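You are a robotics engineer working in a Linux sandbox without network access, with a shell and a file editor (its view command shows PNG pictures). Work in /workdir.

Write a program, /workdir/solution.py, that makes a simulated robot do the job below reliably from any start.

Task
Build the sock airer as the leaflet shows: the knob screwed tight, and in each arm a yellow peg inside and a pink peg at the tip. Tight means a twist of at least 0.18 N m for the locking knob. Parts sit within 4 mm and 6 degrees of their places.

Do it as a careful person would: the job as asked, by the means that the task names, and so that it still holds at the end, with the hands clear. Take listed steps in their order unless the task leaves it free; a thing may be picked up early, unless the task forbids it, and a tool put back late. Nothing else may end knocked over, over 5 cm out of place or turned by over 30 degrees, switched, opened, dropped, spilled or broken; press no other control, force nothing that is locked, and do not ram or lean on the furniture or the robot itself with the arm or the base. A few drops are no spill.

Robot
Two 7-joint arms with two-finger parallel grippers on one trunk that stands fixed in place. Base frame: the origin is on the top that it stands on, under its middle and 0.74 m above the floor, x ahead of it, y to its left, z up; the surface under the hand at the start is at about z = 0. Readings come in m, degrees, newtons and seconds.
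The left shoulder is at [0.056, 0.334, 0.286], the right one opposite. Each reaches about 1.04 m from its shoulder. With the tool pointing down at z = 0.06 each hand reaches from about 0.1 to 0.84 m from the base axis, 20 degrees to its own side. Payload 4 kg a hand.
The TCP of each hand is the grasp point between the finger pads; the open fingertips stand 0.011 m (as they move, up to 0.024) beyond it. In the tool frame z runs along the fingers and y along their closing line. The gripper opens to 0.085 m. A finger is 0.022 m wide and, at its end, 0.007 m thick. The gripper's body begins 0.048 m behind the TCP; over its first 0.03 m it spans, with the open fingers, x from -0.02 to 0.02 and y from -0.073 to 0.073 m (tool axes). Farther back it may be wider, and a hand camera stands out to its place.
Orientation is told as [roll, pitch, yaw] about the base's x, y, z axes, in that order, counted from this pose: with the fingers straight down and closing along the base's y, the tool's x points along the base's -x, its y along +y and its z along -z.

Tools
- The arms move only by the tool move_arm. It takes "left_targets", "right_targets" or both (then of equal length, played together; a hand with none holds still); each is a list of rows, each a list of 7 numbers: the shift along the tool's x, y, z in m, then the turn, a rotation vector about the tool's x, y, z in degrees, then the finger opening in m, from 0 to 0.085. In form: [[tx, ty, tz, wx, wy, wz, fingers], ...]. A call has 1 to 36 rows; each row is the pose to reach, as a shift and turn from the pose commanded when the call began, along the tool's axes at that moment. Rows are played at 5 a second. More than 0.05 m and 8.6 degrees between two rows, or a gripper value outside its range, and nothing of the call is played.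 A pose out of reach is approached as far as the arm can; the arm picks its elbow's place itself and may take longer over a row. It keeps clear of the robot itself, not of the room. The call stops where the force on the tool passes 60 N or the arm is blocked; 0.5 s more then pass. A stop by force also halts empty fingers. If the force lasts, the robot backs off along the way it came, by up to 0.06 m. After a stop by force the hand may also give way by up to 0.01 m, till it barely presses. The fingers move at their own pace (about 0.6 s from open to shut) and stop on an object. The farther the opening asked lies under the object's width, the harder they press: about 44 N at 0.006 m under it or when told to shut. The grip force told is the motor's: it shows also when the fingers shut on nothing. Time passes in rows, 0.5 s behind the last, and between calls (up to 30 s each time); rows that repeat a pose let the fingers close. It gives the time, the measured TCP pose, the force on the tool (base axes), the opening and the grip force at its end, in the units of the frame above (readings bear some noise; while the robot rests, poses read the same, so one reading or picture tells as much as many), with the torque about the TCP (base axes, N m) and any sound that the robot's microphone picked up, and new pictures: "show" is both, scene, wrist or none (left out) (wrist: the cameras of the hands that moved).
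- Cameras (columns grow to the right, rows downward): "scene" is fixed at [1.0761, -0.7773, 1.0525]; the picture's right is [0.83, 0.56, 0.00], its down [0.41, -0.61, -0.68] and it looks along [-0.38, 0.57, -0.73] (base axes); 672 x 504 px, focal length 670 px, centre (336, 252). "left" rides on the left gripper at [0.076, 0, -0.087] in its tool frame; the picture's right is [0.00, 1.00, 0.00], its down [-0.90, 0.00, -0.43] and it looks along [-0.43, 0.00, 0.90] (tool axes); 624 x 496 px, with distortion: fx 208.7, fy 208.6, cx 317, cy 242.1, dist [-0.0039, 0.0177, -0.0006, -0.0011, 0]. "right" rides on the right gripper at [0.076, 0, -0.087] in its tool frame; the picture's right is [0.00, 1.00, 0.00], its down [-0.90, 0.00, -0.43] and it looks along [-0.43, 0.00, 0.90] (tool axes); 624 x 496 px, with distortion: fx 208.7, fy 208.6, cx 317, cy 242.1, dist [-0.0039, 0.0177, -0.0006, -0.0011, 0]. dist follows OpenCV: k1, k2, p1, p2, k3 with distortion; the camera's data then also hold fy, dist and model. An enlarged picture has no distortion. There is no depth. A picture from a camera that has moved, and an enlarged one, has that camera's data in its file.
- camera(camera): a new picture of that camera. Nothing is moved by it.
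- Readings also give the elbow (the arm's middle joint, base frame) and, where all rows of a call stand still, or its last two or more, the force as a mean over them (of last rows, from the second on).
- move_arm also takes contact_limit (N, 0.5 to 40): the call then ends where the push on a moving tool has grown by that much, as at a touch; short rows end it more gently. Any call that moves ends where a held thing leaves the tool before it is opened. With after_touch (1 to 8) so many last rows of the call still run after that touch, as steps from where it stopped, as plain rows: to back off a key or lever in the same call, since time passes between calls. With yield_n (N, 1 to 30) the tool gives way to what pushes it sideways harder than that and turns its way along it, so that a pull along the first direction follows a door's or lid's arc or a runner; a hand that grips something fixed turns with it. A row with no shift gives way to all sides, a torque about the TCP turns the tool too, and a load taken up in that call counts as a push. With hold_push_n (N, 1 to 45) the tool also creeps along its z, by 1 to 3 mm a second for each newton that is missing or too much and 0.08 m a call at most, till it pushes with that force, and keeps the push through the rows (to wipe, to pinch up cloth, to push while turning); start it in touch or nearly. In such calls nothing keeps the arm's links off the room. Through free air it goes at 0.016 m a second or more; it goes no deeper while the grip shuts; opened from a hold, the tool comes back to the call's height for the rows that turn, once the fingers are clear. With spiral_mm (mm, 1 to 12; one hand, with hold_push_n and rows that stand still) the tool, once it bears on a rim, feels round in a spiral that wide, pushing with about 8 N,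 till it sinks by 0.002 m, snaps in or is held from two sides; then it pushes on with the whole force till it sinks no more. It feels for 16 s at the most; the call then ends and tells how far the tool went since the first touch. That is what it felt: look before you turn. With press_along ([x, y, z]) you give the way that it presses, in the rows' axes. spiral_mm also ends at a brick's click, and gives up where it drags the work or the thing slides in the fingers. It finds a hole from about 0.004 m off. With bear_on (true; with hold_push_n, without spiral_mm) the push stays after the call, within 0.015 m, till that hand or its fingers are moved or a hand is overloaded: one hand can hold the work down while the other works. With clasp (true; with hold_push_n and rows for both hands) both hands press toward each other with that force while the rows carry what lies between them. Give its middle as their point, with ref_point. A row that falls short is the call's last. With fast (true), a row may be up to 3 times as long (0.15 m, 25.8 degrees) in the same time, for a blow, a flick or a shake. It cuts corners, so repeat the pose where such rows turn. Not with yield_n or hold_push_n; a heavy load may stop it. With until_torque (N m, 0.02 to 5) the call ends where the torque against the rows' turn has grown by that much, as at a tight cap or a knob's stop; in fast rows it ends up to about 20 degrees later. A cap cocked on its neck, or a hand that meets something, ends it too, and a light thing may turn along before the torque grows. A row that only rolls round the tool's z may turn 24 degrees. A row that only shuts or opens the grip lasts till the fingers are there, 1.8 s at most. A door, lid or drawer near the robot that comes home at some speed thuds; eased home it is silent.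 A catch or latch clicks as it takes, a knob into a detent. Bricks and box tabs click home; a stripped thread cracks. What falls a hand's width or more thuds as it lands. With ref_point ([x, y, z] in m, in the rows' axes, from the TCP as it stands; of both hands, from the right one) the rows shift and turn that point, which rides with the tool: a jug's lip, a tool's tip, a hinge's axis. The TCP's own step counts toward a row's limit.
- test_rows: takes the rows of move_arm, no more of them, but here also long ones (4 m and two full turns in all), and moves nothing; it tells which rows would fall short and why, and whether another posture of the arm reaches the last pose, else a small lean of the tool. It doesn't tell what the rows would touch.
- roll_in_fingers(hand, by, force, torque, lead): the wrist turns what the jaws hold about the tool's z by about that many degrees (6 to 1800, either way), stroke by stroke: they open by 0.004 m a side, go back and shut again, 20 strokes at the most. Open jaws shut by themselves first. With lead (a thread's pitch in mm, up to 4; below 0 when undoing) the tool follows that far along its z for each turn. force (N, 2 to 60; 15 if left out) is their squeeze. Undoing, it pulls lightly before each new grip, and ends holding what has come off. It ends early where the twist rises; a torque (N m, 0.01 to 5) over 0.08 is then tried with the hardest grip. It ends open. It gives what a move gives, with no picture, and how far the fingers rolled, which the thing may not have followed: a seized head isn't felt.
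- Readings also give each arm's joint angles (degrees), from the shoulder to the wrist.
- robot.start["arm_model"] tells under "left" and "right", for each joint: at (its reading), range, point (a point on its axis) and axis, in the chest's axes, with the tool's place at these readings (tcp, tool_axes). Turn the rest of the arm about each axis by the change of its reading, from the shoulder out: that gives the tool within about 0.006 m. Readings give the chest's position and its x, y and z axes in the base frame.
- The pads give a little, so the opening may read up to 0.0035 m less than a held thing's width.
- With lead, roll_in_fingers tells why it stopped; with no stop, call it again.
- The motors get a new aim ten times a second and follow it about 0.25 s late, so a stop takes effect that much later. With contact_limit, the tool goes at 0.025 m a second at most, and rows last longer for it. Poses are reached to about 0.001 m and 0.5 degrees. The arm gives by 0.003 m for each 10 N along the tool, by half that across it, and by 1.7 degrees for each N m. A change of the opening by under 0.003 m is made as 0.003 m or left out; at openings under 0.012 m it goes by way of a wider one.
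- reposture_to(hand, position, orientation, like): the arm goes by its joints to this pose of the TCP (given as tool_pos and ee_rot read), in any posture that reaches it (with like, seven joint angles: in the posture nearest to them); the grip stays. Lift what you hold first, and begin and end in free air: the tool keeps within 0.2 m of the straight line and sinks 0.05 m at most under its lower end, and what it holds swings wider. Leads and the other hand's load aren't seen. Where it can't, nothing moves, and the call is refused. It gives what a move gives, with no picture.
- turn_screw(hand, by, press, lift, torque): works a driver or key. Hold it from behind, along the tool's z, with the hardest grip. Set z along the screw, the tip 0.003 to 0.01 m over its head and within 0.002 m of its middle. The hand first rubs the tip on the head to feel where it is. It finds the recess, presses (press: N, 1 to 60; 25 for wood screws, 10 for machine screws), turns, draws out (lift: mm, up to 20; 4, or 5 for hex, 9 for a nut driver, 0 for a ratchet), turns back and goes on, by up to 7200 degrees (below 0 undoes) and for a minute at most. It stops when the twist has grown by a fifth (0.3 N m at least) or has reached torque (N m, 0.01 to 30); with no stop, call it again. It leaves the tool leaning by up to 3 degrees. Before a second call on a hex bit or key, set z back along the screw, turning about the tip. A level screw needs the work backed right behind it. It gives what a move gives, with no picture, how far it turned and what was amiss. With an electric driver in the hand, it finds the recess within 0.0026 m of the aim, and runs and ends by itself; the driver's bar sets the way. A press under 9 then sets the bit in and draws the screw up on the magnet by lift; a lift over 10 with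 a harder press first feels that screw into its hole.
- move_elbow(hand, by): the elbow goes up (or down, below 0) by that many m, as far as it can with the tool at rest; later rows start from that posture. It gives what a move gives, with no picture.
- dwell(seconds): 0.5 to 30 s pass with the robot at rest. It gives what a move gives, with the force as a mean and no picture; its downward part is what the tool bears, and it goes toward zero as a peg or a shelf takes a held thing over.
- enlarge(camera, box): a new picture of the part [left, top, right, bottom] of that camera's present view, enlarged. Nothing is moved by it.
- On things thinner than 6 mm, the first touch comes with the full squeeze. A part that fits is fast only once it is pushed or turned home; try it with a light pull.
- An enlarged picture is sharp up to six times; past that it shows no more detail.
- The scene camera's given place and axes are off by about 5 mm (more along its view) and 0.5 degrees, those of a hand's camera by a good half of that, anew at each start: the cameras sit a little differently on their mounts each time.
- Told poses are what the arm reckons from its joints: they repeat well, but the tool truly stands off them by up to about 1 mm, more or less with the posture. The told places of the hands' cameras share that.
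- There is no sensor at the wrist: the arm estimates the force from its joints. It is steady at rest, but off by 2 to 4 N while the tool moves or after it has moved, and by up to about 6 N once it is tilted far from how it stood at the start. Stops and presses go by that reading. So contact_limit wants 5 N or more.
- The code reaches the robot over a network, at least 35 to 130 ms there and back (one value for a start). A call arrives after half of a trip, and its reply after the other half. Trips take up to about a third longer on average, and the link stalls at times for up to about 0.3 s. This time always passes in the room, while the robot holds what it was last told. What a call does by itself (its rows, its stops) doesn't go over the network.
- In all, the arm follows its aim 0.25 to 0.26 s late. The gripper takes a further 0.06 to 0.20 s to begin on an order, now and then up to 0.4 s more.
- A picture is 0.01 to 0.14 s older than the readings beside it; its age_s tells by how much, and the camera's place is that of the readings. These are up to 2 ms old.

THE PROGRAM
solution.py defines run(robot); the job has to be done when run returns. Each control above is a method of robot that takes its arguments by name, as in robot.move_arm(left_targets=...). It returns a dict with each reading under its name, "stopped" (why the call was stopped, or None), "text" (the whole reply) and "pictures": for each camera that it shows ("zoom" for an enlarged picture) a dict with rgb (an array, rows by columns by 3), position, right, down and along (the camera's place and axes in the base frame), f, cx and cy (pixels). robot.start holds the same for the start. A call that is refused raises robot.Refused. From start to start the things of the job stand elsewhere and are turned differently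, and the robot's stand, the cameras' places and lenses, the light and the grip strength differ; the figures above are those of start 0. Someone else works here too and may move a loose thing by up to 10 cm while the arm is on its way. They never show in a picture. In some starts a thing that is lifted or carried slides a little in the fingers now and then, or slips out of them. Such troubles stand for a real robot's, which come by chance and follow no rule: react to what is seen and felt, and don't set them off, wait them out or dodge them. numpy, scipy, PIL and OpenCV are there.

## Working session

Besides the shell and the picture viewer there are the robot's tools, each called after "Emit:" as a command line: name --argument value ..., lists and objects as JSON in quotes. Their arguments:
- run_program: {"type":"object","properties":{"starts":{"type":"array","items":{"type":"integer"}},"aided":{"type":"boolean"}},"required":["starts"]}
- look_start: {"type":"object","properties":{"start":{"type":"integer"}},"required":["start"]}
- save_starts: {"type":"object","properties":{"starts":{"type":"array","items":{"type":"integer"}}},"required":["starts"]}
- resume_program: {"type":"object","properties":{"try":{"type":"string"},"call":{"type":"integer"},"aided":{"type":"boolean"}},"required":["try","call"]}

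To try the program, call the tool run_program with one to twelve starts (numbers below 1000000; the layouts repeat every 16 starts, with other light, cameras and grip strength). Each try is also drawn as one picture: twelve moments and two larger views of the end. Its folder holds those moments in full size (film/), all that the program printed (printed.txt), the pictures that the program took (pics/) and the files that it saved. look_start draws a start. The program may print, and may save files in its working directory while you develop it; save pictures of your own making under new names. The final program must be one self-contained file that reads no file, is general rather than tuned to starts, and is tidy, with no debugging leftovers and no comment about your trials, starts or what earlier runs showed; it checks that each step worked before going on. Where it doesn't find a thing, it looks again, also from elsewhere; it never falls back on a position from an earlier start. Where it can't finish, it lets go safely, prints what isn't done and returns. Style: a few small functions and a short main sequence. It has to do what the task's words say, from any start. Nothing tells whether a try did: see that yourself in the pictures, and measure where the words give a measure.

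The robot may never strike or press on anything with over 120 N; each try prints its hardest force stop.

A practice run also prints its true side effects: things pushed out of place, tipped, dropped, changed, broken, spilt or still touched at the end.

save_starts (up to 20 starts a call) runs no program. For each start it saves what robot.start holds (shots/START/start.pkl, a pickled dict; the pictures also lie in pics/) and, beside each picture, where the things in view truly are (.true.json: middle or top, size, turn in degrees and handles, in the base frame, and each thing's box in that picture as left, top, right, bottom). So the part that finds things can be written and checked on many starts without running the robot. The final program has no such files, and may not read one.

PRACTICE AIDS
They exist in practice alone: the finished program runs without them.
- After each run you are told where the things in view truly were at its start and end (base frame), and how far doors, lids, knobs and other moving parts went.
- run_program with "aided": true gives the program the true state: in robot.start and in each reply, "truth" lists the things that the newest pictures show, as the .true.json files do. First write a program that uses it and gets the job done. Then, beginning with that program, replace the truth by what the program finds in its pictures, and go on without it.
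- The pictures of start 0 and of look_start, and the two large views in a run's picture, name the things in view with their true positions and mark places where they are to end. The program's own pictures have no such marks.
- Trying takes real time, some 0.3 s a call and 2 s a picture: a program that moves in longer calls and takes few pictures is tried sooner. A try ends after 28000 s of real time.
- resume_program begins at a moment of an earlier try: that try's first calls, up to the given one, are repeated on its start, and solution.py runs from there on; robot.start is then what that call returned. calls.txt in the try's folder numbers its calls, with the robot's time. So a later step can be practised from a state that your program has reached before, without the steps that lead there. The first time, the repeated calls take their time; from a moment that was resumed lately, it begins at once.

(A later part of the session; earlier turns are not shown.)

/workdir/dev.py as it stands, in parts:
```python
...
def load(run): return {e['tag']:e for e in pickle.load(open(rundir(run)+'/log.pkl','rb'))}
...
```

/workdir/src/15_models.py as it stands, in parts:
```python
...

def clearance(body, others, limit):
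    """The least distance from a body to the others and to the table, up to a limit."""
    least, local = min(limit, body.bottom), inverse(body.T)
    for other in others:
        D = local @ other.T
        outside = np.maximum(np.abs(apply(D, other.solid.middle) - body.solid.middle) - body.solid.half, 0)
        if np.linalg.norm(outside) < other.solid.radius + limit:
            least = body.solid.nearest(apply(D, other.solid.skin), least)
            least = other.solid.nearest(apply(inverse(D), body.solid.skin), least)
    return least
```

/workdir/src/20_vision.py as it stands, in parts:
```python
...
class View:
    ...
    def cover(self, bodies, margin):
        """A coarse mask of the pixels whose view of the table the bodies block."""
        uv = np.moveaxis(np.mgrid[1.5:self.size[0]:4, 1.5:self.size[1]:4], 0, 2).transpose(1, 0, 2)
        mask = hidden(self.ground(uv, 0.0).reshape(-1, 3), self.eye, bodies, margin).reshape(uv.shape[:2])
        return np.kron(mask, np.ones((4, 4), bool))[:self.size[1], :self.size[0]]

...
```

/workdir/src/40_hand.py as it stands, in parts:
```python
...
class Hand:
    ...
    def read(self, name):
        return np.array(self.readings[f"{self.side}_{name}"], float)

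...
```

```bash
cd /workdir && cat build.py dev.py sl.py exp/dbg.py exp/s2.py; for s in 33 36 40; do echo == $s; head -40 runs/011_start$s/trace.txt; ls runs/011_start$s; done
```

```text
#!/usr/bin/env python3
# build.py [extra files...]: concatenates src/*.py (and experiment files instead of src/9*) into solution.py
import sys,glob
extra=sys.argv[1:]
files=[f for f in sorted(glob.glob('/workdir/src/*.py')) if not(extra and '/90_' in f)]+extra
text='\n\n\n'.join(open(f).read().strip('\n') for f in files)+'\n'
compile(text,'solution.py','exec'); open('/workdir/solution.py','w').write(text); print(len(text.split('\n')),'lines')
# development helpers: load the sources, draw overlays
import glob,pickle,json,time,sys
for f in sorted(glob.glob('/workdir/src/*.py')): exec(compile(open(f).read(),f,'exec'))
np.set_printoptions(precision=2,suppress=True,linewidth=170)
def draw(view,bodies,others=(),sc=1,text=''):
    im=cv2.resize(view.image[:,:,::-1].clip(0,255).astype(np.uint8),None,fx=sc,fy=sc,interpolation=cv2.INTER_CUBIC)
    for b in bodies:
        i,o=visible_edges(b,view,[x for x in others if x is not b]);e=b.solid.edges
        p=view.project(apply(b.T,e.points[i]-e.along[i]*.3));q=view.project(apply(b.T,e.points[i]+e.along[i]*.3))
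        col={'pink':(255,0,0),'yellow':(0,0,0),'blue':(0,255,255)}.get(b.colour,(0,0,255))
        for a,c in zip(p,q): cv2.line(im,tuple(((a+.5)*sc*16-8).astype(int)),tuple(((c+.5)*sc*16-8).astype(int)),col,1,cv2.LINE_AA,4)
    cv2.putText(im,text,(4,14),0,0.5,(0,0,255),1)
    return im
def sheet(ims,out='tmp/a.png',cols=3,sc=1):
    H=max(i.shape[0] for i in ims);W=max(i.shape[1] for i in ims);M=np.zeros((-(-len(ims)//cols)*H,cols*W,3),np.uint8)
    for k,i in enumerate(ims): M[k//cols*H:k//cols*H+i.shape[0],k%cols*W:k%cols*W+i.shape[1]]=i
    cv2.imwrite(out,M if sc==1 else cv2.resize(M,None,fx=sc,fy=sc,interpolation=cv2.INTER_AREA))
def show6(x): return np.round(x*[1e3,1e3,1e3,57.3,57.3,57.3],2)
SOL=dict(STAND=STAND,HUB=HUB,ARM=ARM,KNOB=KNOB,PEG=PEG,PEG_TRAY=PEG_TRAY,ARM_TRAY=ARM_TRAY,LEAFLET=LEAFLET,COLUMN=COLUMN,UPPER_ARM=UPPER_ARM,FOREARM=FOREARM)
def rundir(run): return glob.glob(f'/workdir/runs/{run}*')[0]
def load(run): return {e['tag']:e for e in pickle.load(open(rundir(run)+'/log.pkl','rb'))}
def view_of(e):
    p=dict(e['pic'])
    if p['rgb'].ndim<3: p['rgb']=cv2.imdecode(p['rgb'],1)
    return View(p,e['mount'],[Body(gripper(round(min(o,.085)/MM)),T) for T,o in e['hands']])
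def unpack(L): return [Body(SOL[n],T,c) for n,T,c in L]
def bodies_of(e): return unpack(e.get('bodies',[]))
# sl.py run cols scale tags...   -> tmp/a.png ; a tag may be run:tag; +tag draws all known things; -tag draws none
exec(open('/workdir/dev.py').read())
import fnmatch,functools
ld=functools.cache(load); ims=[]
for p in sys.argv[4:]:
    run,p=p.split(':') if ':' in p else (sys.argv[1],p); Lg=ld(run); mode=p[0] if p[0] in '+-' else ''
    for t in Lg:
        e=Lg[t]
        if fnmatch.fnmatch(t,p.lstrip('+-')) or fnmatch.fnmatch(e.get('why',''),p.lstrip('+-')):
            b=unpack(e['things']) if mode=='+' else [] if mode=='-' else bodies_of(e)
            fixed=[x for x in unpack(e.get('things',[])) if x.solid in(PEG_TRAY,) and mode=='' and all(y.solid is not x.solid for y in b)]
            ims.append(draw(view_of(e),b,b+fixed,1,run[-2:]+' '+t+' '+e.get('why','')+' '+' '.join(f'{f[1]:.2f}' for f in e.get('fits',[]))))
sheet(ims,'/workdir/tmp/a.png',int(sys.argv[2]),float(sys.argv[3]))
import pickle,time,sys
np.set_printoptions(precision=2,suppress=True,linewidth=200)
LOG=[]; OUT=open('trace.txt','w'); CLOCK=[0,time.time()]
def say(*a): print(f'{CLOCK[0]:6.1f}/{time.time()-CLOCK[1]:4.0f}',*a,file=OUT,flush=True)
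def show6(x): return np.round(x*[1e3,1e3,1e3,57.3,57.3,57.3],1)
NAMES={id(v):k for k,v in dict(STAND=STAND,HUB=HUB,ARM=ARM,KNOB=KNOB,PEG=PEG,PEG_TRAY=PEG_TRAY,ARM_TRAY=ARM_TRAY,LEAFLET=LEAFLET,COLUMN=COLUMN,UPPER_ARM=UPPER_ARM,FOREARM=FOREARM).items()}
def pack(bodies): return [(NAMES[id(b.solid)],b.T.copy(),b.colour) for b in bodies if id(b.solid) in NAMES]
def where(T): return f"p={np.round(T[:3,3]*1e3,1)} yaw={yaw_of(T):.1f} tilt={tilt_of(T):.1f}"
def caller(n=2):
    f=sys._getframe(n); names=[]
    while f and len(names)<2:
        if f.f_code.co_name not in('inner','best_fit','refit','<genexpr>','<listcomp>','<lambda>','line','play') and not f.f_code.co_name.startswith('_'): names.append(f.f_code.co_name)
        f=f.f_back
    return '<'.join(names)
_call=Hand.call; NCALL=[0]
def _call2(self,control,**k):
    r=_call(self,control,**k); CLOCK[0]=r.get('time',CLOCK[0]); NCALL[0]+=1
    if control!='enlarge':
        rows=k.get(self.side+'_targets',[])
        say(f"   c{NCALL[0]} {self.side[0]} {control if not rows else len(rows)} {caller()} p={np.round(self.T[:3,3]*1e3,1)} F={self.read('wrist_force')} op={self.read('opening')*1e3:.1f}",self.read('joint angles').round() if len(rows)>5 or not rows else '',(r['stopped'] or '')[:110],*[l for l in r['text'].split('\n') if l.split(':')[0] not in r and 'mean' not in l][:2])
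    return r
Hand.call=_call2
_look=Hand.look
def _look2(self,point=None,radius=1.0):
    v=_look(self,point,radius); p=dict(self.readings['pictures']['zoom']); p['rgb']=cv2.imencode('.jpg',p['rgb'],[1,93,cv2.IMWRITE_JPEG_SAMPLING_FACTOR,cv2.IMWRITE_JPEG_SAMPLING_FACTOR_444])[1]
    v.entry=dict(tag=f'v{len(LOG)}',why=caller(),pic=p,mount=self.mount,side=self.side,hands=[(x.T,x.opening*MM) for x in (self,self.other)],point=point,things=pack(ROOM[0].things),bodies=[],fits=[]); LOG.append(v.entry); return v
Hand.look=_look2
DEPTH=[0]
def _wrap(name):
    fn=globals()[name]
    def inner(body,*a,**k):
        DEPTH[0]+=1; t=time.time()
        try: f=fn(body,*a,**k)
        finally: DEPTH[0]-=1
        if not DEPTH[0]:
            views=[x for y in a for x in (y if isinstance(y,list) else [y]) if isinstance(x,View)]
            e=views[0].entry; e['bodies']+=pack([body.at(f.T)]); e['fits'].append((body.T.copy(),f.score,f.seen))
            say(f" fit {e['tag']} {caller()} {body.colour or ''}{NAMES[id(body.solid)]} {where(f.T)} score={f.score:.2f} seen={f.seen:.0f} d={show6(difference(f.T,body.T))} {time.time()-t:.1f}s")
        return f
    globals()[name]=inner
for _n in('fit','best_fit','refit'):
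    if _n in globals(): _wrap(_n)
ROOM=[None]; _init=Room.__init__
def _init2(self,robot): _init(self,robot); ROOM[0]=self
Room.__init__=_init2
def save():
    room=ROOM[0]; pickle.dump(LOG,open('log.pkl','wb'))
    pickle.dump(dict(things=pack(room.things),mounts=[h.mount for h in room.hands],start={k:v for k,v in room.hands[0].robot.start.items() if k!='truth'}),open('room.pkl','wb'))
def run(robot):
    room=Room(robot)
    try:
        room.find_fixtures()
        for hand,tray,kinds in((room.hands[1],'arm tray',[ARMS]),(room.hands[0],'peg tray',[HUBS,KNOBS,YELLOW_PEGS,PINK_PEGS])):
            room.calibrate(hand); say('mount',show6(difference(hand.mount,np.eye(4))))
            room.explore(room.fixtures[tray].middle,kinds)
        print('missing',[room.missing(k) for k in KINDS],CLOCK[0],round(time.time()-CLOCK[1]))
    finally: save()
== 33
   6.2/   4    c1 r 28 travel<park p=[ 423.4 -540.2  360.3] F=[-0.6 -1.  -1.6] op=85.2 [-15.  15.  20.  80.  -5.  86.   5.] 
  11.7/   8    c2 l 24 travel<go p=[480.  330.5 360. ] F=[ 0.3 -1.3  0.1] op=85.2 [-24.  18. -33.  79.   9.  86.  -9.] 
  13.9/  10    c4 l 7 travel<go p=[402.7  88.5 358.7] F=[ 0.3 -1.   0.4] op=85.2 [  4.  20. -46.  79.  15.  88. -14.] 
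  15.4/  12    c6 l 4 travel<go p=[446.   61.4 360.7] F=[-1.  -0.6 -0.6] op=85.2  
  18.8/  15    c8 l 12 travel<park p=[423.9 540.3 359.2] F=[ 0.  -2.1  0.6] op=85.2 [-43.  16. -18.  79.   5.  86.  -4.] 
  21.4/  17    c9 r 6 travel<go p=[ 480.4 -331.5  360.4] F=[-0.2 -0.6 -0.9] op=85.2 [ 4. 15.  6. 80. -2. 86.  2.] 
  23.6/  19    c11 r 7 travel<go p=[404.5 -88.  360.4] F=[-0.7 -1.7 -1. ] op=85.2 [ 28.  15. -10.  79.   3.  86.  -2.] 
  26.0/  21    c13 r 4 travel<go p=[444.5 -60.  359.6] F=[-0.3 -0.5 -2. ] op=85.2  
  26.0/  23  fit v0 find_fixture<find_fixtures LEAFLET p=[275.1 -14.3  -0.2] yaw=-4.2 tilt=0.0 score=0.66 seen=6842 d=[ 1.1  1.7 -0.2  0.  -0.  -0.2] 0.2s
  26.0/  24  fit v0 find_fixture<find_fixtures STAND p=[497.1 -77.7  -0. ] yaw=-1.9 tilt=0.0 score=0.74 seen=6984 d=[-0.9  2.3 -0.   0.   0.  -1.9] 0.7s
  26.0/  24  fit v0 find_fixture<find_fixtures PEG_TRAY p=[478.6 244.2   0.2] yaw=-0.2 tilt=0.0 score=0.71 seen=17939 d=[ 0.6  0.2  0.2 -0.   0.  -0.2] 0.6s
  26.0/  25  fit v0 find_fixture<find_fixtures ARM_TRAY p=[ 471.1 -323.7   -0.8] yaw=-0.9 tilt=0.0 score=0.60 seen=16688 d=[   1.1    0.3   -0.8   -0.    -0.1 -178.9] 0.5s
  30.1/  28    c15 r 4 travel<go p=[465.3 -96.3 233.9] F=[ 1.5 -1.3 -0.2] op=85.2  
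  34.1/  31    c17 r 16 travel<go p=[496.8 -40.6 234.4] F=[-0.7 -0.4 -1. ] op=85.2 [  47.   33.   22.   76.  -12.   73. -114.] 
  41.3/  36    c19 r 32 travel<go p=[529.8 -96.5 233.5] F=[-1.  -0.8 -1.6] op=85.2 [  7.  37. -35.  75.  21.  75. 108.] 
  41.3/  37  fit v6 calibrate<run STAND p=[499.1 -80.    0.8] yaw=-2.1 tilt=0.1 score=0.20 seen=2069 d=[ 1.9 -2.3  0.9 -0.1  0.1 -0.1] 0.1s
  41.3/  37  fit v6 calibrate<run STAND p=[499.7 -79.8   0.7] yaw=-7.2 tilt=0.0 score=0.87 seen=2081 d=[ 0.6  0.1 -0.1  0.1 -0.1 -5.1] 0.3s
  41.3/  38  fit v6 calibrate<run STAND p=[499.7 -79.8   0.7] yaw=-7.5 tilt=0.0 score=0.87 seen=2087 d=[-0.  -0.  -0.1 -0.  -0.  -0.3] 0.3s
  41.3/  38 mount [ 1.4  0.9 -3.4 -0.   0.1  0.2]
  44.4/  40    c21 r 7 travel<go p=[ 473.1 -328.3  279.9] F=[-1.7  1.1 -1.9] op=85.2 [-22.  18. -30.  92.  10.  72. 111.] 
  44.4/  41  fit v10 explore<run ARM_TRAY p=[ 470.5 -323.3   -0.6] yaw=-0.1 tilt=0.0 score=0.52 seen=2338 d=[-0.6  0.4  0.2  0.  -0.   0.8] 0.0s
  44.4/  42  fit v11 identify<examine ARM p=[ 601.1 -378.5   23.7] yaw=-100.5 tilt=10.3 score=0.79 seen=405 d=[  10.    47.7   -1.3    1.4   16.  -177.7] 0.4s
  44.4/  43  fit v12 identify<examine ARM p=[ 495.8 -380.8   29.7] yaw=90.0 tilt=0.2 score=0.98 seen=412 d=[ -2.8 -47.1   4.7   0.2   0.1  -3. ] 0.0s
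  44.4/  43  fit v13 identify<examine ARM p=[ 450.  -380.8   29.7] yaw=90.0 tilt=0.2 score=0.99 seen=337 d=[ -1.1 -47.    4.7   0.2  -0.1  -3. ] 0.0s
  44.4/  44  fit v14 identify<examine ARM p=[ 541.7 -380.9   29.7] yaw=90.0 tilt=0.1 score=0.97 seen=424 d=[ -4.4 -47.2   4.7   0.1  -0.1   0. ] 0.0s
  44.4/  44  fit v15 identify<examine ARM p=[ 403.5 -380.7   29.7] yaw=90.0 tilt=3.7 score=0.98 seen=353 d=[ -0.1 -47.    4.7   0.3   3.7  -0. ] 0.0s
  44.4/  45  fit v16 identify<examine ARM p=[ 358.3 -380.7   29.7] yaw=89.9 tilt=0.3 score=0.87 seen=474 d=[  2.2 -46.9   4.7   0.2   0.2  -3.1] 0.0s
  50.7/  48    c30 r 20 travel<park p=[ 423.5 -540.   359.7] F=[-1.  -0.4 -1.7] op=85.2 [-28.  15.   4.  80.  -1.  86.   1.] 
  54.8/  51    c31 l 17 travel<go p=[471.2 -98.6 233.7] F=[ 0.  -1.8  0.9] op=85.2 [ 34.  46. -28.  56.  20.  83. -88.] 
  58.8/  54    c33 l 16 travel<go p=[499.7 -42.4 234.5] F=[ 0.3 -0.3  0.2] op=85.2 [ 18.  49. -54.  62.  39.  85.  26.] 
  62.9/  58    c35 l 16 travel<go p=[488.9 -73.  240.5] F=[-0.3 -0.8  0. ] op=85.2 [  7.  47. -75.  90.  69.  66. 116.] 
  62.9/  59  fit v17 calibrate<run STAND p=[498.4 -79.3  -1. ] yaw=-7.9 tilt=0.2 score=0.49 seen=1917 d=[-1.3  0.6 -1.7  0.1  0.1 -0.4] 0.1s
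  62.9/  59  fit v17 calibrate<run STAND p=[498.2 -79.3  -0.9] yaw=-9.6 tilt=0.1 score=0.87 seen=1894 d=[-0.2  0.   0.2  0.  -0.2 -1.7] 0.3s
  62.9/  60  fit v17 calibrate<run STAND p=[498.2 -79.2  -0.8] yaw=-10.1 tilt=0.1 score=0.87 seen=1903 d=[ 0.   0.   0.   0.  -0.  -0.6] 0.3s
  62.9/  60 mount [-0.   1.1  2.9  0.2 -0.2  0.2]
  71.8/  66    c37 l 36 travel<go p=[481.2 188.5 278.2] F=[ 0.  -1.9  0. ] op=85.2 [  2.  22. -20.  86.   4.  73. -88.] 
  73.8/  68    c38 l 7 travel<go p=[482.3 239.2 285.6] F=[ 0.9 -2.3 -0.1] op=85.2 [   6.   19.   -9.   88.    3.   74. -134.] 
  73.8/  70  fit v21 explore<run PEG_TRAY p=[478.6 244.6  -0.5] yaw=-0.5 tilt=0.0 score=0.65 seen=2314 d=[-0.   0.4 -0.7 -0.  -0.  -0.3] 0.0s
calls.txt
film
film.png
log.pkl
pics
printed.txt
room.pkl
solution.py
trace.txt
== 36
   6.3/   4    c1 r 28 travel<park p=[ 423.3 -540.7  360. ] F=[-0.3  2.3  0.9] op=85.3 [-24.  15.   9.  80.  -2.  86.   2.] 
  11.8/   8    c2 l 24 travel<go p=[479.9 330.2 360. ] F=[ 0.  -0.5 -1.1] op=85.3 [18. 15. 24. 80. -6. 86.  6.] 
  14.6/  11    c4 l 7 travel<go p=[403.7  90.1 361.6] F=[ 0.7 -2.9  0.2] op=85.3 [42. 14. 10. 80. -3. 86.  3.] 
  16.1/  12    c6 l 4 travel<go p=[444.5  60.1 359.1] F=[-0.4 -0.9 -0.3] op=85.3  
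  20.1/  16    c8 l 13 travel<park p=[425.3 539.1 359.6] F=[-0.4 -1.4  0. ] op=85.3 [  1.  17.  44.  81. -12.  87.  12.] 
  22.7/  17    c9 r 6 travel<go p=[ 479.3 -331.4  360.4] F=[-2.5  1.9  0.5] op=85.3 [-4. 15. -4. 79.  1. 86. -0.] 
  24.8/  19    c11 r 7 travel<go p=[404.4 -88.4 359.2] F=[-1.8  0.6  2.2] op=85.3 [ 21.  16. -20.  79.   6.  86.  -5.] 
  27.0/  21    c13 r 4 travel<go p=[445.  -59.8 360.5] F=[-2.4 -1.1  0.7] op=85.3  
  27.0/  23  fit v0 find_fixture<find_fixtures LEAFLET p=[276.6 -21.4  -0. ] yaw=4.1 tilt=0.0 score=0.64 seen=6834 d=[-1.4 -1.4 -0.  -0.   0.   0.1] 0.2s
  27.0/  24  fit v0 find_fixture<find_fixtures STAND p=[496.6 -70.6   0.2] yaw=0.9 tilt=0.0 score=0.68 seen=6938 d=[-1.4 -2.6  0.2  0.  -0.   0.9] 0.7s
  27.0/  24  fit v0 find_fixture<find_fixtures PEG_TRAY p=[478.5 245.    0.3] yaw=-0.1 tilt=0.0 score=0.67 seen=18000 d=[ 0.5 -3.   0.3  0.  -0.  -0.1] 0.6s
  27.0/  25  fit v0 find_fixture<find_fixtures ARM_TRAY p=[ 468.3 -353.8   -0.2] yaw=3.5 tilt=0.0 score=0.62 seen=15634 d=[-1.7  2.2 -0.2 -0.  -0.  -0.5] 0.5s
  30.9/  27    c15 r 4 travel<go p=[464.3 -88.2 234.3] F=[-0.9  1.4  0.3] op=85.3  
  34.8/  31    c17 r 16 travel<go p=[528.4 -89.9 234.5] F=[-2.4  2.1  0.4] op=85.3 [  3.  40. -45.  74.  27.  77. 102.] 
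  42.0/  37    c19 r 32 travel<go p=[496.2 -33.2 233.9] F=[-0.1 -2.3  0.7] op=85.3 [  41.   33.   13.   75.   -7.   73. -119.] 
  42.0/  38  fit v6 calibrate<run STAND p=[498.5 -70.1   1. ] yaw=1.2 tilt=0.1 score=0.23 seen=2068 d=[ 2.   0.5  0.9 -0.1  0.   0.2] 0.1s
  42.0/  38  fit v6 calibrate<run STAND p=[500.3 -73.1   1.1] yaw=12.5 tilt=0.1 score=0.86 seen=2033 d=[ 1.8 -3.   0.1  0.1 -0.1 11.4] 0.3s
  42.0/  38  fit v6 calibrate<run STAND p=[500.3 -73.1   1.3] yaw=18.0 tilt=0.1 score=0.86 seen=2010 d=[0.  0.  0.1 0.  0.  5.5] 0.3s
  42.0/  38 mount [ 3.3  0.9  3.8  0.2  0.2 -0.1]
  45.3/  40    c21 r 8 travel<go p=[ 468.6 -348.9  280.3] F=[-1.5  1.5  2.6] op=85.3 [ 12.  16.  20.  94.  -6.  71. -81.] 
  45.3/  41  fit v10 explore<run ARM_TRAY p=[ 470.4 -355.8   -0.1] yaw=3.4 tilt=0.1 score=0.32 seen=2590 d=[ 2.1 -2.   0.2 -0.  -0.  -0.1] 0.0s
  45.3/  42  fit v11 identify<examine ARM p=[ 501.2 -415.    29.4] yaw=94.3 tilt=4.2 score=0.99 seen=344 d=[  2.9 -51.2   4.4   0.9  -4.1  -1.7] 0.0s
  45.3/  43  fit v12 identify<examine ARM p=[ 409.  -421.9   30.6] yaw=94.2 tilt=0.3 score=0.86 seen=438 d=[  5.6 -50.6   5.6  -0.3   0.1  -1.8] 0.0s
  45.3/  43  fit v13 identify<examine ARM p=[ 454.5 -418.5   30.2] yaw=94.2 tilt=0.1 score=0.99 seen=343 d=[  3.7 -52.2   5.2   0.   -0.1  -1.8] 0.0s
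  45.3/  44  fit v14 identify<examine ARM p=[ 363.1 -425.3   30.1] yaw=94.2 tilt=0.1 score=0.94 seen=465 d=[  7.3 -51.5   5.1   0.    0.1   1.2] 0.0s
  45.3/  44  fit v15 identify<examine ARM p=[ 545.9 -411.8   30.6] yaw=94.2 tilt=0.1 score=0.96 seen=443 d=[  0.1 -53.    5.6  -0.1  -0.    1.2] 0.0s
  45.3/  45  fit v16 identify<examine ARM p=[ 591.7 -408.5   30.4] yaw=94.2 tilt=0.1 score=0.95 seen=469 d=[ -1.6 -52.1   5.4   0.   -0.1  -1.8] 0.0s
  48.5/  46    c30 r 8 travel<park p=[ 424.8 -539.5  360.2] F=[-1.7  3.1  0.9] op=85.3 [-16.  15.  19.  80.  -5.  86.   5.] 
  53.2/  49    c31 l 17 travel<go p=[469.5 -89.6 232.7] F=[-0.5 -0.5  0.2] op=85.3 [ 56.  42.  24.  60. -16.  81. -66.] 
  57.9/  53    c33 l 16 travel<go p=[500.2 -37.2 235.3] F=[ 0.6 -1.4  0.7] op=85.3 [38. 39. -3. 63.  2. 77. 49.] 
  61.9/  57    c35 l 16 travel<go p=[488.6 -65.9 240.8] F=[ 0.2 -1.   1. ] op=85.3 [ 28.  28. -27.  92.  31.  43. 140.] 
  61.9/  57  fit v17 calibrate<run STAND p=[499.5 -73.7   2.6] yaw=16.8 tilt=0.1 score=0.41 seen=1902 d=[-0.8 -0.6  1.3 -0.  -0.  -1.2] 0.1s
  61.9/  58  fit v17 calibrate<run STAND p=[499.9 -74.2  -0.9] yaw=15.5 tilt=0.3 score=0.87 seen=1924 d=[ 0.4 -0.5 -3.5 -0.2  0.2 -1.3] 0.2s
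  61.9/  58  fit v17 calibrate<run STAND p=[499.9 -74.3  -1.5] yaw=15.3 tilt=0.3 score=0.88 seen=1921 d=[ 0.  -0.1 -0.6 -0.  -0.  -0.2] 0.2s
  61.9/  58 mount [-0.9 -0.9 -1.2  0.3  0.5 -0.5]
  70.6/  64    c37 l 36 travel<go p=[483.6 189.7 277.6] F=[-1.7 -2.9  0.1] op=85.3 [ 40.  23.  37.  88. -18.  76. -67.] 
  72.6/  66    c38 l 7 travel<go p=[481.  240.6 285.3] F=[-0.2 -2.2 -0.7] op=85.3 [  48.   23.   52.   90.  -18.   76. -114.] 
  72.6/  68  fit v21 explore<run PEG_TRAY p=[481.  243.   -0.9] yaw=0.4 tilt=0.1 score=0.61 seen=2316 d=[ 2.5 -2.  -1.2 -0.  -0.1  0.4] 0.0s
calls.txt
film
film.png
log.pkl
pics
printed.txt
room.pkl
solution.py
trace.txt
== 40
   6.2/   4    c1 r 28 travel<park p=[ 424.2 -540.4  360.6] F=[ 1.  -1.8  0.2] op=85.1 [  2.  17.  45.  80. -12.  88.  12.] 
  11.6/   8    c2 l 24 travel<go p=[480.  329.8 360.4] F=[-2.1  0.7  0.2] op=85.1 [-25.  18. -36.  79.  10.  87. -10.] 
  13.7/  10    c4 l 7 travel<go p=[404.4  89.1 358.2] F=[-1.6  0.9 -0.4] op=85.1 [  3.  21. -48.  78.  16.  88. -15.] 
  15.1/  11    c6 l 4 travel<go p=[444.8  60.9 360.2] F=[-2.4  0.9 -0.7] op=85.1  
  18.3/  14    c8 l 12 travel<park p=[423.2 540.6 359. ] F=[-0.3  2.2  0.1] op=85.1 [-45.  16. -21.  79.   5.  86.  -5.] 
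  20.8/  16    c9 r 6 travel<go p=[ 479.1 -330.9  359.5] F=[ 0.3 -1.6 -0.1] op=85.1 [24. 15. 34. 81. -8. 86.  9.] 
  22.9/  18    c11 r 7 travel<go p=[403.3 -88.4 360.5] F=[-1.6 -1.5 -0.3] op=85.1 [46. 14. 16. 80. -4. 86.  4.] 
  25.1/  20    c13 r 4 travel<go p=[445.3 -59.8 360.4] F=[ 0.3 -2.5  0. ] op=85.1  
  25.1/  21  fit v0 find_fixture<find_fixtures LEAFLET p=[ 267.4 -131.1    0.3] yaw=41.7 tilt=0.0 score=0.63 seen=4537 d=[-2.6  0.9  0.3  0.   0.  -0.3] 0.1s
  25.1/  21  fit v0 find_fixture<find_fixtures STAND p=[440.2  -0.6   0.4] yaw=0.6 tilt=0.0 score=0.60 seen=6538 d=[2.2 3.4 0.4 0.  0.  0.6] 0.5s
  25.1/  22  fit v0 find_fixture<find_fixtures PEG_TRAY p=[236.3 233.4   0.3] yaw=45.7 tilt=0.0 score=0.57 seen=18391 d=[ 2.3  1.4  0.3  0.  -0.  -0.3] 0.7s
  25.1/  23  fit v0 find_fixture<find_fixtures ARM_TRAY p=[ 655.9 -221.    -0.6] yaw=44.7 tilt=0.0 score=0.58 seen=15530 d=[-2.1 -1.  -0.6 -0.   0.  -1.3] 0.9s
  28.8/  25    c15 r 4 travel<go p=[409.  -18.7 234. ] F=[ 0.6 -2.   0.5] op=85.1  
  32.7/  28    c17 r 16 travel<go p=[472.6 -19.2 234.6] F=[-0.5 -2.4 -1.3] op=85.1 [ 29.  32. -13.  77.   7.  72. 108.] 
  39.9/  34    c19 r 32 travel<go p=[440.   36.3 234.6] F=[ 1.1 -1.9  0.7] op=85.1 [  69.   37.   45.   76.  -26.   76. -114.] 
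  39.9/  35  fit v6 calibrate<run STAND p=[440.7  -0.6   1.5] yaw=0.7 tilt=0.2 score=0.36 seen=2060 d=[ 0.5 -0.   1.1  0.1  0.2  0.1] 0.1s
  39.9/  35  fit v6 calibrate<run STAND p=[440.4  -4.    1.5] yaw=1.5 tilt=0.2 score=0.83 seen=2056 d=[-0.3 -3.4 -0.  -0.1 -0.   0.8] 0.3s
  39.9/  36  fit v6 calibrate<run STAND p=[440.4  -4.    1.4] yaw=1.5 tilt=0.2 score=0.83 seen=2052 d=[ 0.   0.  -0.  -0.  -0.   0.1] 0.3s
  39.9/  36 mount [ 2.1  2.1  1.2  0.1  0.1 -0. ]
  43.2/  38    c21 r 9 travel<go p=[ 656.7 -214.8  278.3] F=[ 1.  -1.1  0.4] op=85.1 [ 26.  48.  42.  46. -30.  95. -86.] 
  43.2/  39  fit v10 explore<run ARM_TRAY p=[ 656.5 -221.    -2.2] yaw=44.5 tilt=0.1 score=0.51 seen=2256 d=[ 0.6 -0.  -1.6 -0.   0.  -0.3] 0.0s
  43.2/  40  fit v11 identify<examine ARM p=[ 677.4 -276.6   29.6] yaw=134.6 tilt=0.6 score=0.98 seen=343 d=[ 36.5 -35.6   4.6   0.6  -0.1  -0.4] 0.0s
  43.2/  40  fit v12 identify<examine ARM p=[ 729.7 -266.4   27.6] yaw=135.7 tilt=3.8 score=0.95 seen=438 d=[ 33.8 -35.5   2.6   2.6   2.8   3.7] 0.0s
  43.2/  41  fit v13 identify<examine ARM p=[ 644.4 -309.2   30.2] yaw=134.5 tilt=0.7 score=0.98 seen=362 d=[ 36.  -35.7   5.2  -0.4   0.6  -0.5] 0.0s
  43.2/  41  fit v14 identify<examine ARM p=[ 612.2 -341.1   31.5] yaw=134.7 tilt=0.7 score=0.87 seen=488 d=[ 38.8 -35.1   6.5  -0.7  -0.   -0.3] 0.0s
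  43.2/  42  fit v15 identify<examine ARM p=[649.3 -82.   23.1] yaw=-116.8 tilt=8.0 score=0.65 seen=402 d=[ 23.4  44.   -1.9 -10.3  -6.9 176.5] 0.4s
  43.2/  43  fit v16 identify<examine ARM p=[ 684.1 -196.9   27. ] yaw=45.2 tilt=13.9 score=0.93 seen=283 d=[-34.3 -33.4   2.   -2.1  13.7   2.4] 0.0s
  47.4/  45    c30 r 11 travel<park p=[ 423.6 -540.7  362.1] F=[-0.4 -0.7  0. ] op=85.1 [ -2.  16.  39.  81. -10.  86.  10.] 
  51.8/  48    c31 l 15 travel<go p=[410.5 -21.8 237.3] F=[-0.8  0.9 -0.2] op=85.1 [ 24.  33. -35.  81.  19.  72. -90.] 
  56.4/  52    c33 l 16 travel<go p=[440.9  32.8 234.9] F=[-0.9  1.2 -1.3] op=85.1 [  3.  43. -66.  83.  39.  79.  20.] 
  60.3/  56    c35 l 16 travel<go p=[472.2 -23.4 234.2] F=[0.4 0.8 0.1] op=85.1 [  9.  60. -86.  70.  61.  97. 131.] 
  60.3/  56  fit v17 calibrate<run STAND p=[440.8  -4.7   1. ] yaw=1.8 tilt=0.2 score=0.21 seen=2065 d=[ 0.4 -0.7 -0.5 -0.   0.   0.2] 0.1s
  60.3/  57  fit v17 calibrate<run STAND p=[441.3  -4.8   1.1] yaw=1.8 tilt=0.0 score=0.88 seen=2022 d=[ 0.6 -0.1  0.1  0.  -0.2  0. ] 0.3s
  60.3/  57  fit v17 calibrate<run STAND p=[441.3  -4.8   1.2] yaw=-4.5 tilt=0.0 score=0.88 seen=2017 d=[ 0.  -0.   0.1 -0.   0.  -6.3] 0.3s
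  60.3/  57 mount [-2.6  0.5  4.3  0.  -0.   0. ]
  68.3/  63    c37 l 32 travel<park p=[423.9 540.4 361.7] F=[ 0.   0.6 -0.6] op=85.1 [-64.  22. -51.  78.  17.  89. -16.] 
  73.5/  67    c38 r 19 travel<go p=[187.3 148.6 269.2] F=[-0.3 -2.   1.2] op=85.1 [ 60.  17. -25.  99.  20.  48. -34.] 
  73.5/  69  fit v21 explore<run PEG_TRAY p=[234.6 230.3   1.2] yaw=45.1 tilt=0.1 score=0.55 seen=2472 d=[-1.7 -3.1  0.8  0.  -0.1 -0.6] 0.0s
calls.txt
film
film.png
log.pkl
pics
printed.txt
room.pkl
solution.py
trace.txt
```

```bash
cd /workdir && python3 - <<'E'
import re
p='src/20_vision.py'; s=open(p).read()
s=s.replace("""        uv = np.moveaxis(np.mgrid[1.5:self.size[0]:4, 1.5:self.size[1]:4], 0, 2).transpose(1, 0, 2)
""","""        uv = np.stack(np.meshgrid(*(np.arange(0, length, 4) + 1.5 for length in self.size)), axis=2)
""")
open(p,'w').write(s)
p='src/15_models.py'; s=open(p).read()
s=s.replace("\n\n\n\n\ndef clearance","\n\n\ndef clearance"); open(p,'w').write(s)
E
python3 build.py exp/dbg.py exp/s2.py; python3 - <<'E'
import json,glob
for s in (1,4,8):
    for f in glob.glob(f'/workdir/shots/{s}/**/*scene*.true.json',recursive=True):
        d=json.load(open(f)); 
        for t in (d if isinstance(d,list) else d.get('things',d))[:3]: print(s,t)
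E
```

```text
1187 lines
1 {'name': 'airer stand', 'centre': [0.499, -0.079, 0.077], 'size': [0.16, 0.16, 0.154], 'yaw': 110.0, 'tilt': 0, 'foot_top_z': [0.0, 0.155], 'box': [266, 215, 349, 310]}
1 {'name': 'airer hub', 'centre': [0.404, 0.17, 0.017], 'size': [0.062, 0.061, 0.026], 'yaw': 92.0, 'tilt': 0, 'foot_top_z': [0.004, 0.03], 'box': [317, 190, 344, 213]}
1 {'name': 'airer arm', 'centre': [0.591, -0.427, 0.008], 'size': [0.113, 0.019, 0.031], 'yaw': -99.0, 'tilt': 14, 'foot_top_z': [-0.02, 0.037], 'box': [196, 402, 263, 476]}
4 {'name': 'airer stand', 'centre': [0.5, -0.073, 0.077], 'size': [0.16, 0.16, 0.154], 'yaw': -46.0, 'tilt': 0, 'foot_top_z': [0.0, 0.155], 'box': [256, 174, 346, 278]}
4 {'name': 'airer hub', 'centre': [0.395, 0.195, 0.017], 'size': [0.062, 0.061, 0.026], 'yaw': 90.0, 'tilt': 0, 'foot_top_z': [0.004, 0.03], 'box': [422, 294, 465, 335]}
4 {'name': 'airer arm', 'centre': [0.588, -0.358, 0.023], 'size': [0.113, 0.019, 0.031], 'yaw': 94.0, 'tilt': 0, 'foot_top_z': [0.007, 0.038], 'box': [175, 151, 208, 184]}
8 {'name': 'airer stand', 'centre': [0.441, -0.004, 0.077], 'size': [0.16, 0.16, 0.154], 'yaw': -121.0, 'tilt': 0, 'foot_top_z': [0.0, 0.155], 'box': [260, 235, 335, 312]}
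8 {'name': 'airer hub', 'centre': [0.212, 0.134, 0.017], 'size': [0.062, 0.061, 0.026], 'yaw': 135.0, 'tilt': 0, 'foot_top_z': [0.004, 0.03], 'box': [310, 172, 336, 198]}
8 {'name': 'airer arm', 'centre': [0.72, -0.163, 0.01], 'size': [0.113, 0.019, 0.031], 'yaw': 45.0, 'tilt': 11, 'foot_top_z': [-0.017, 0.036], 'box': [229, 408, 289, 447]}
```

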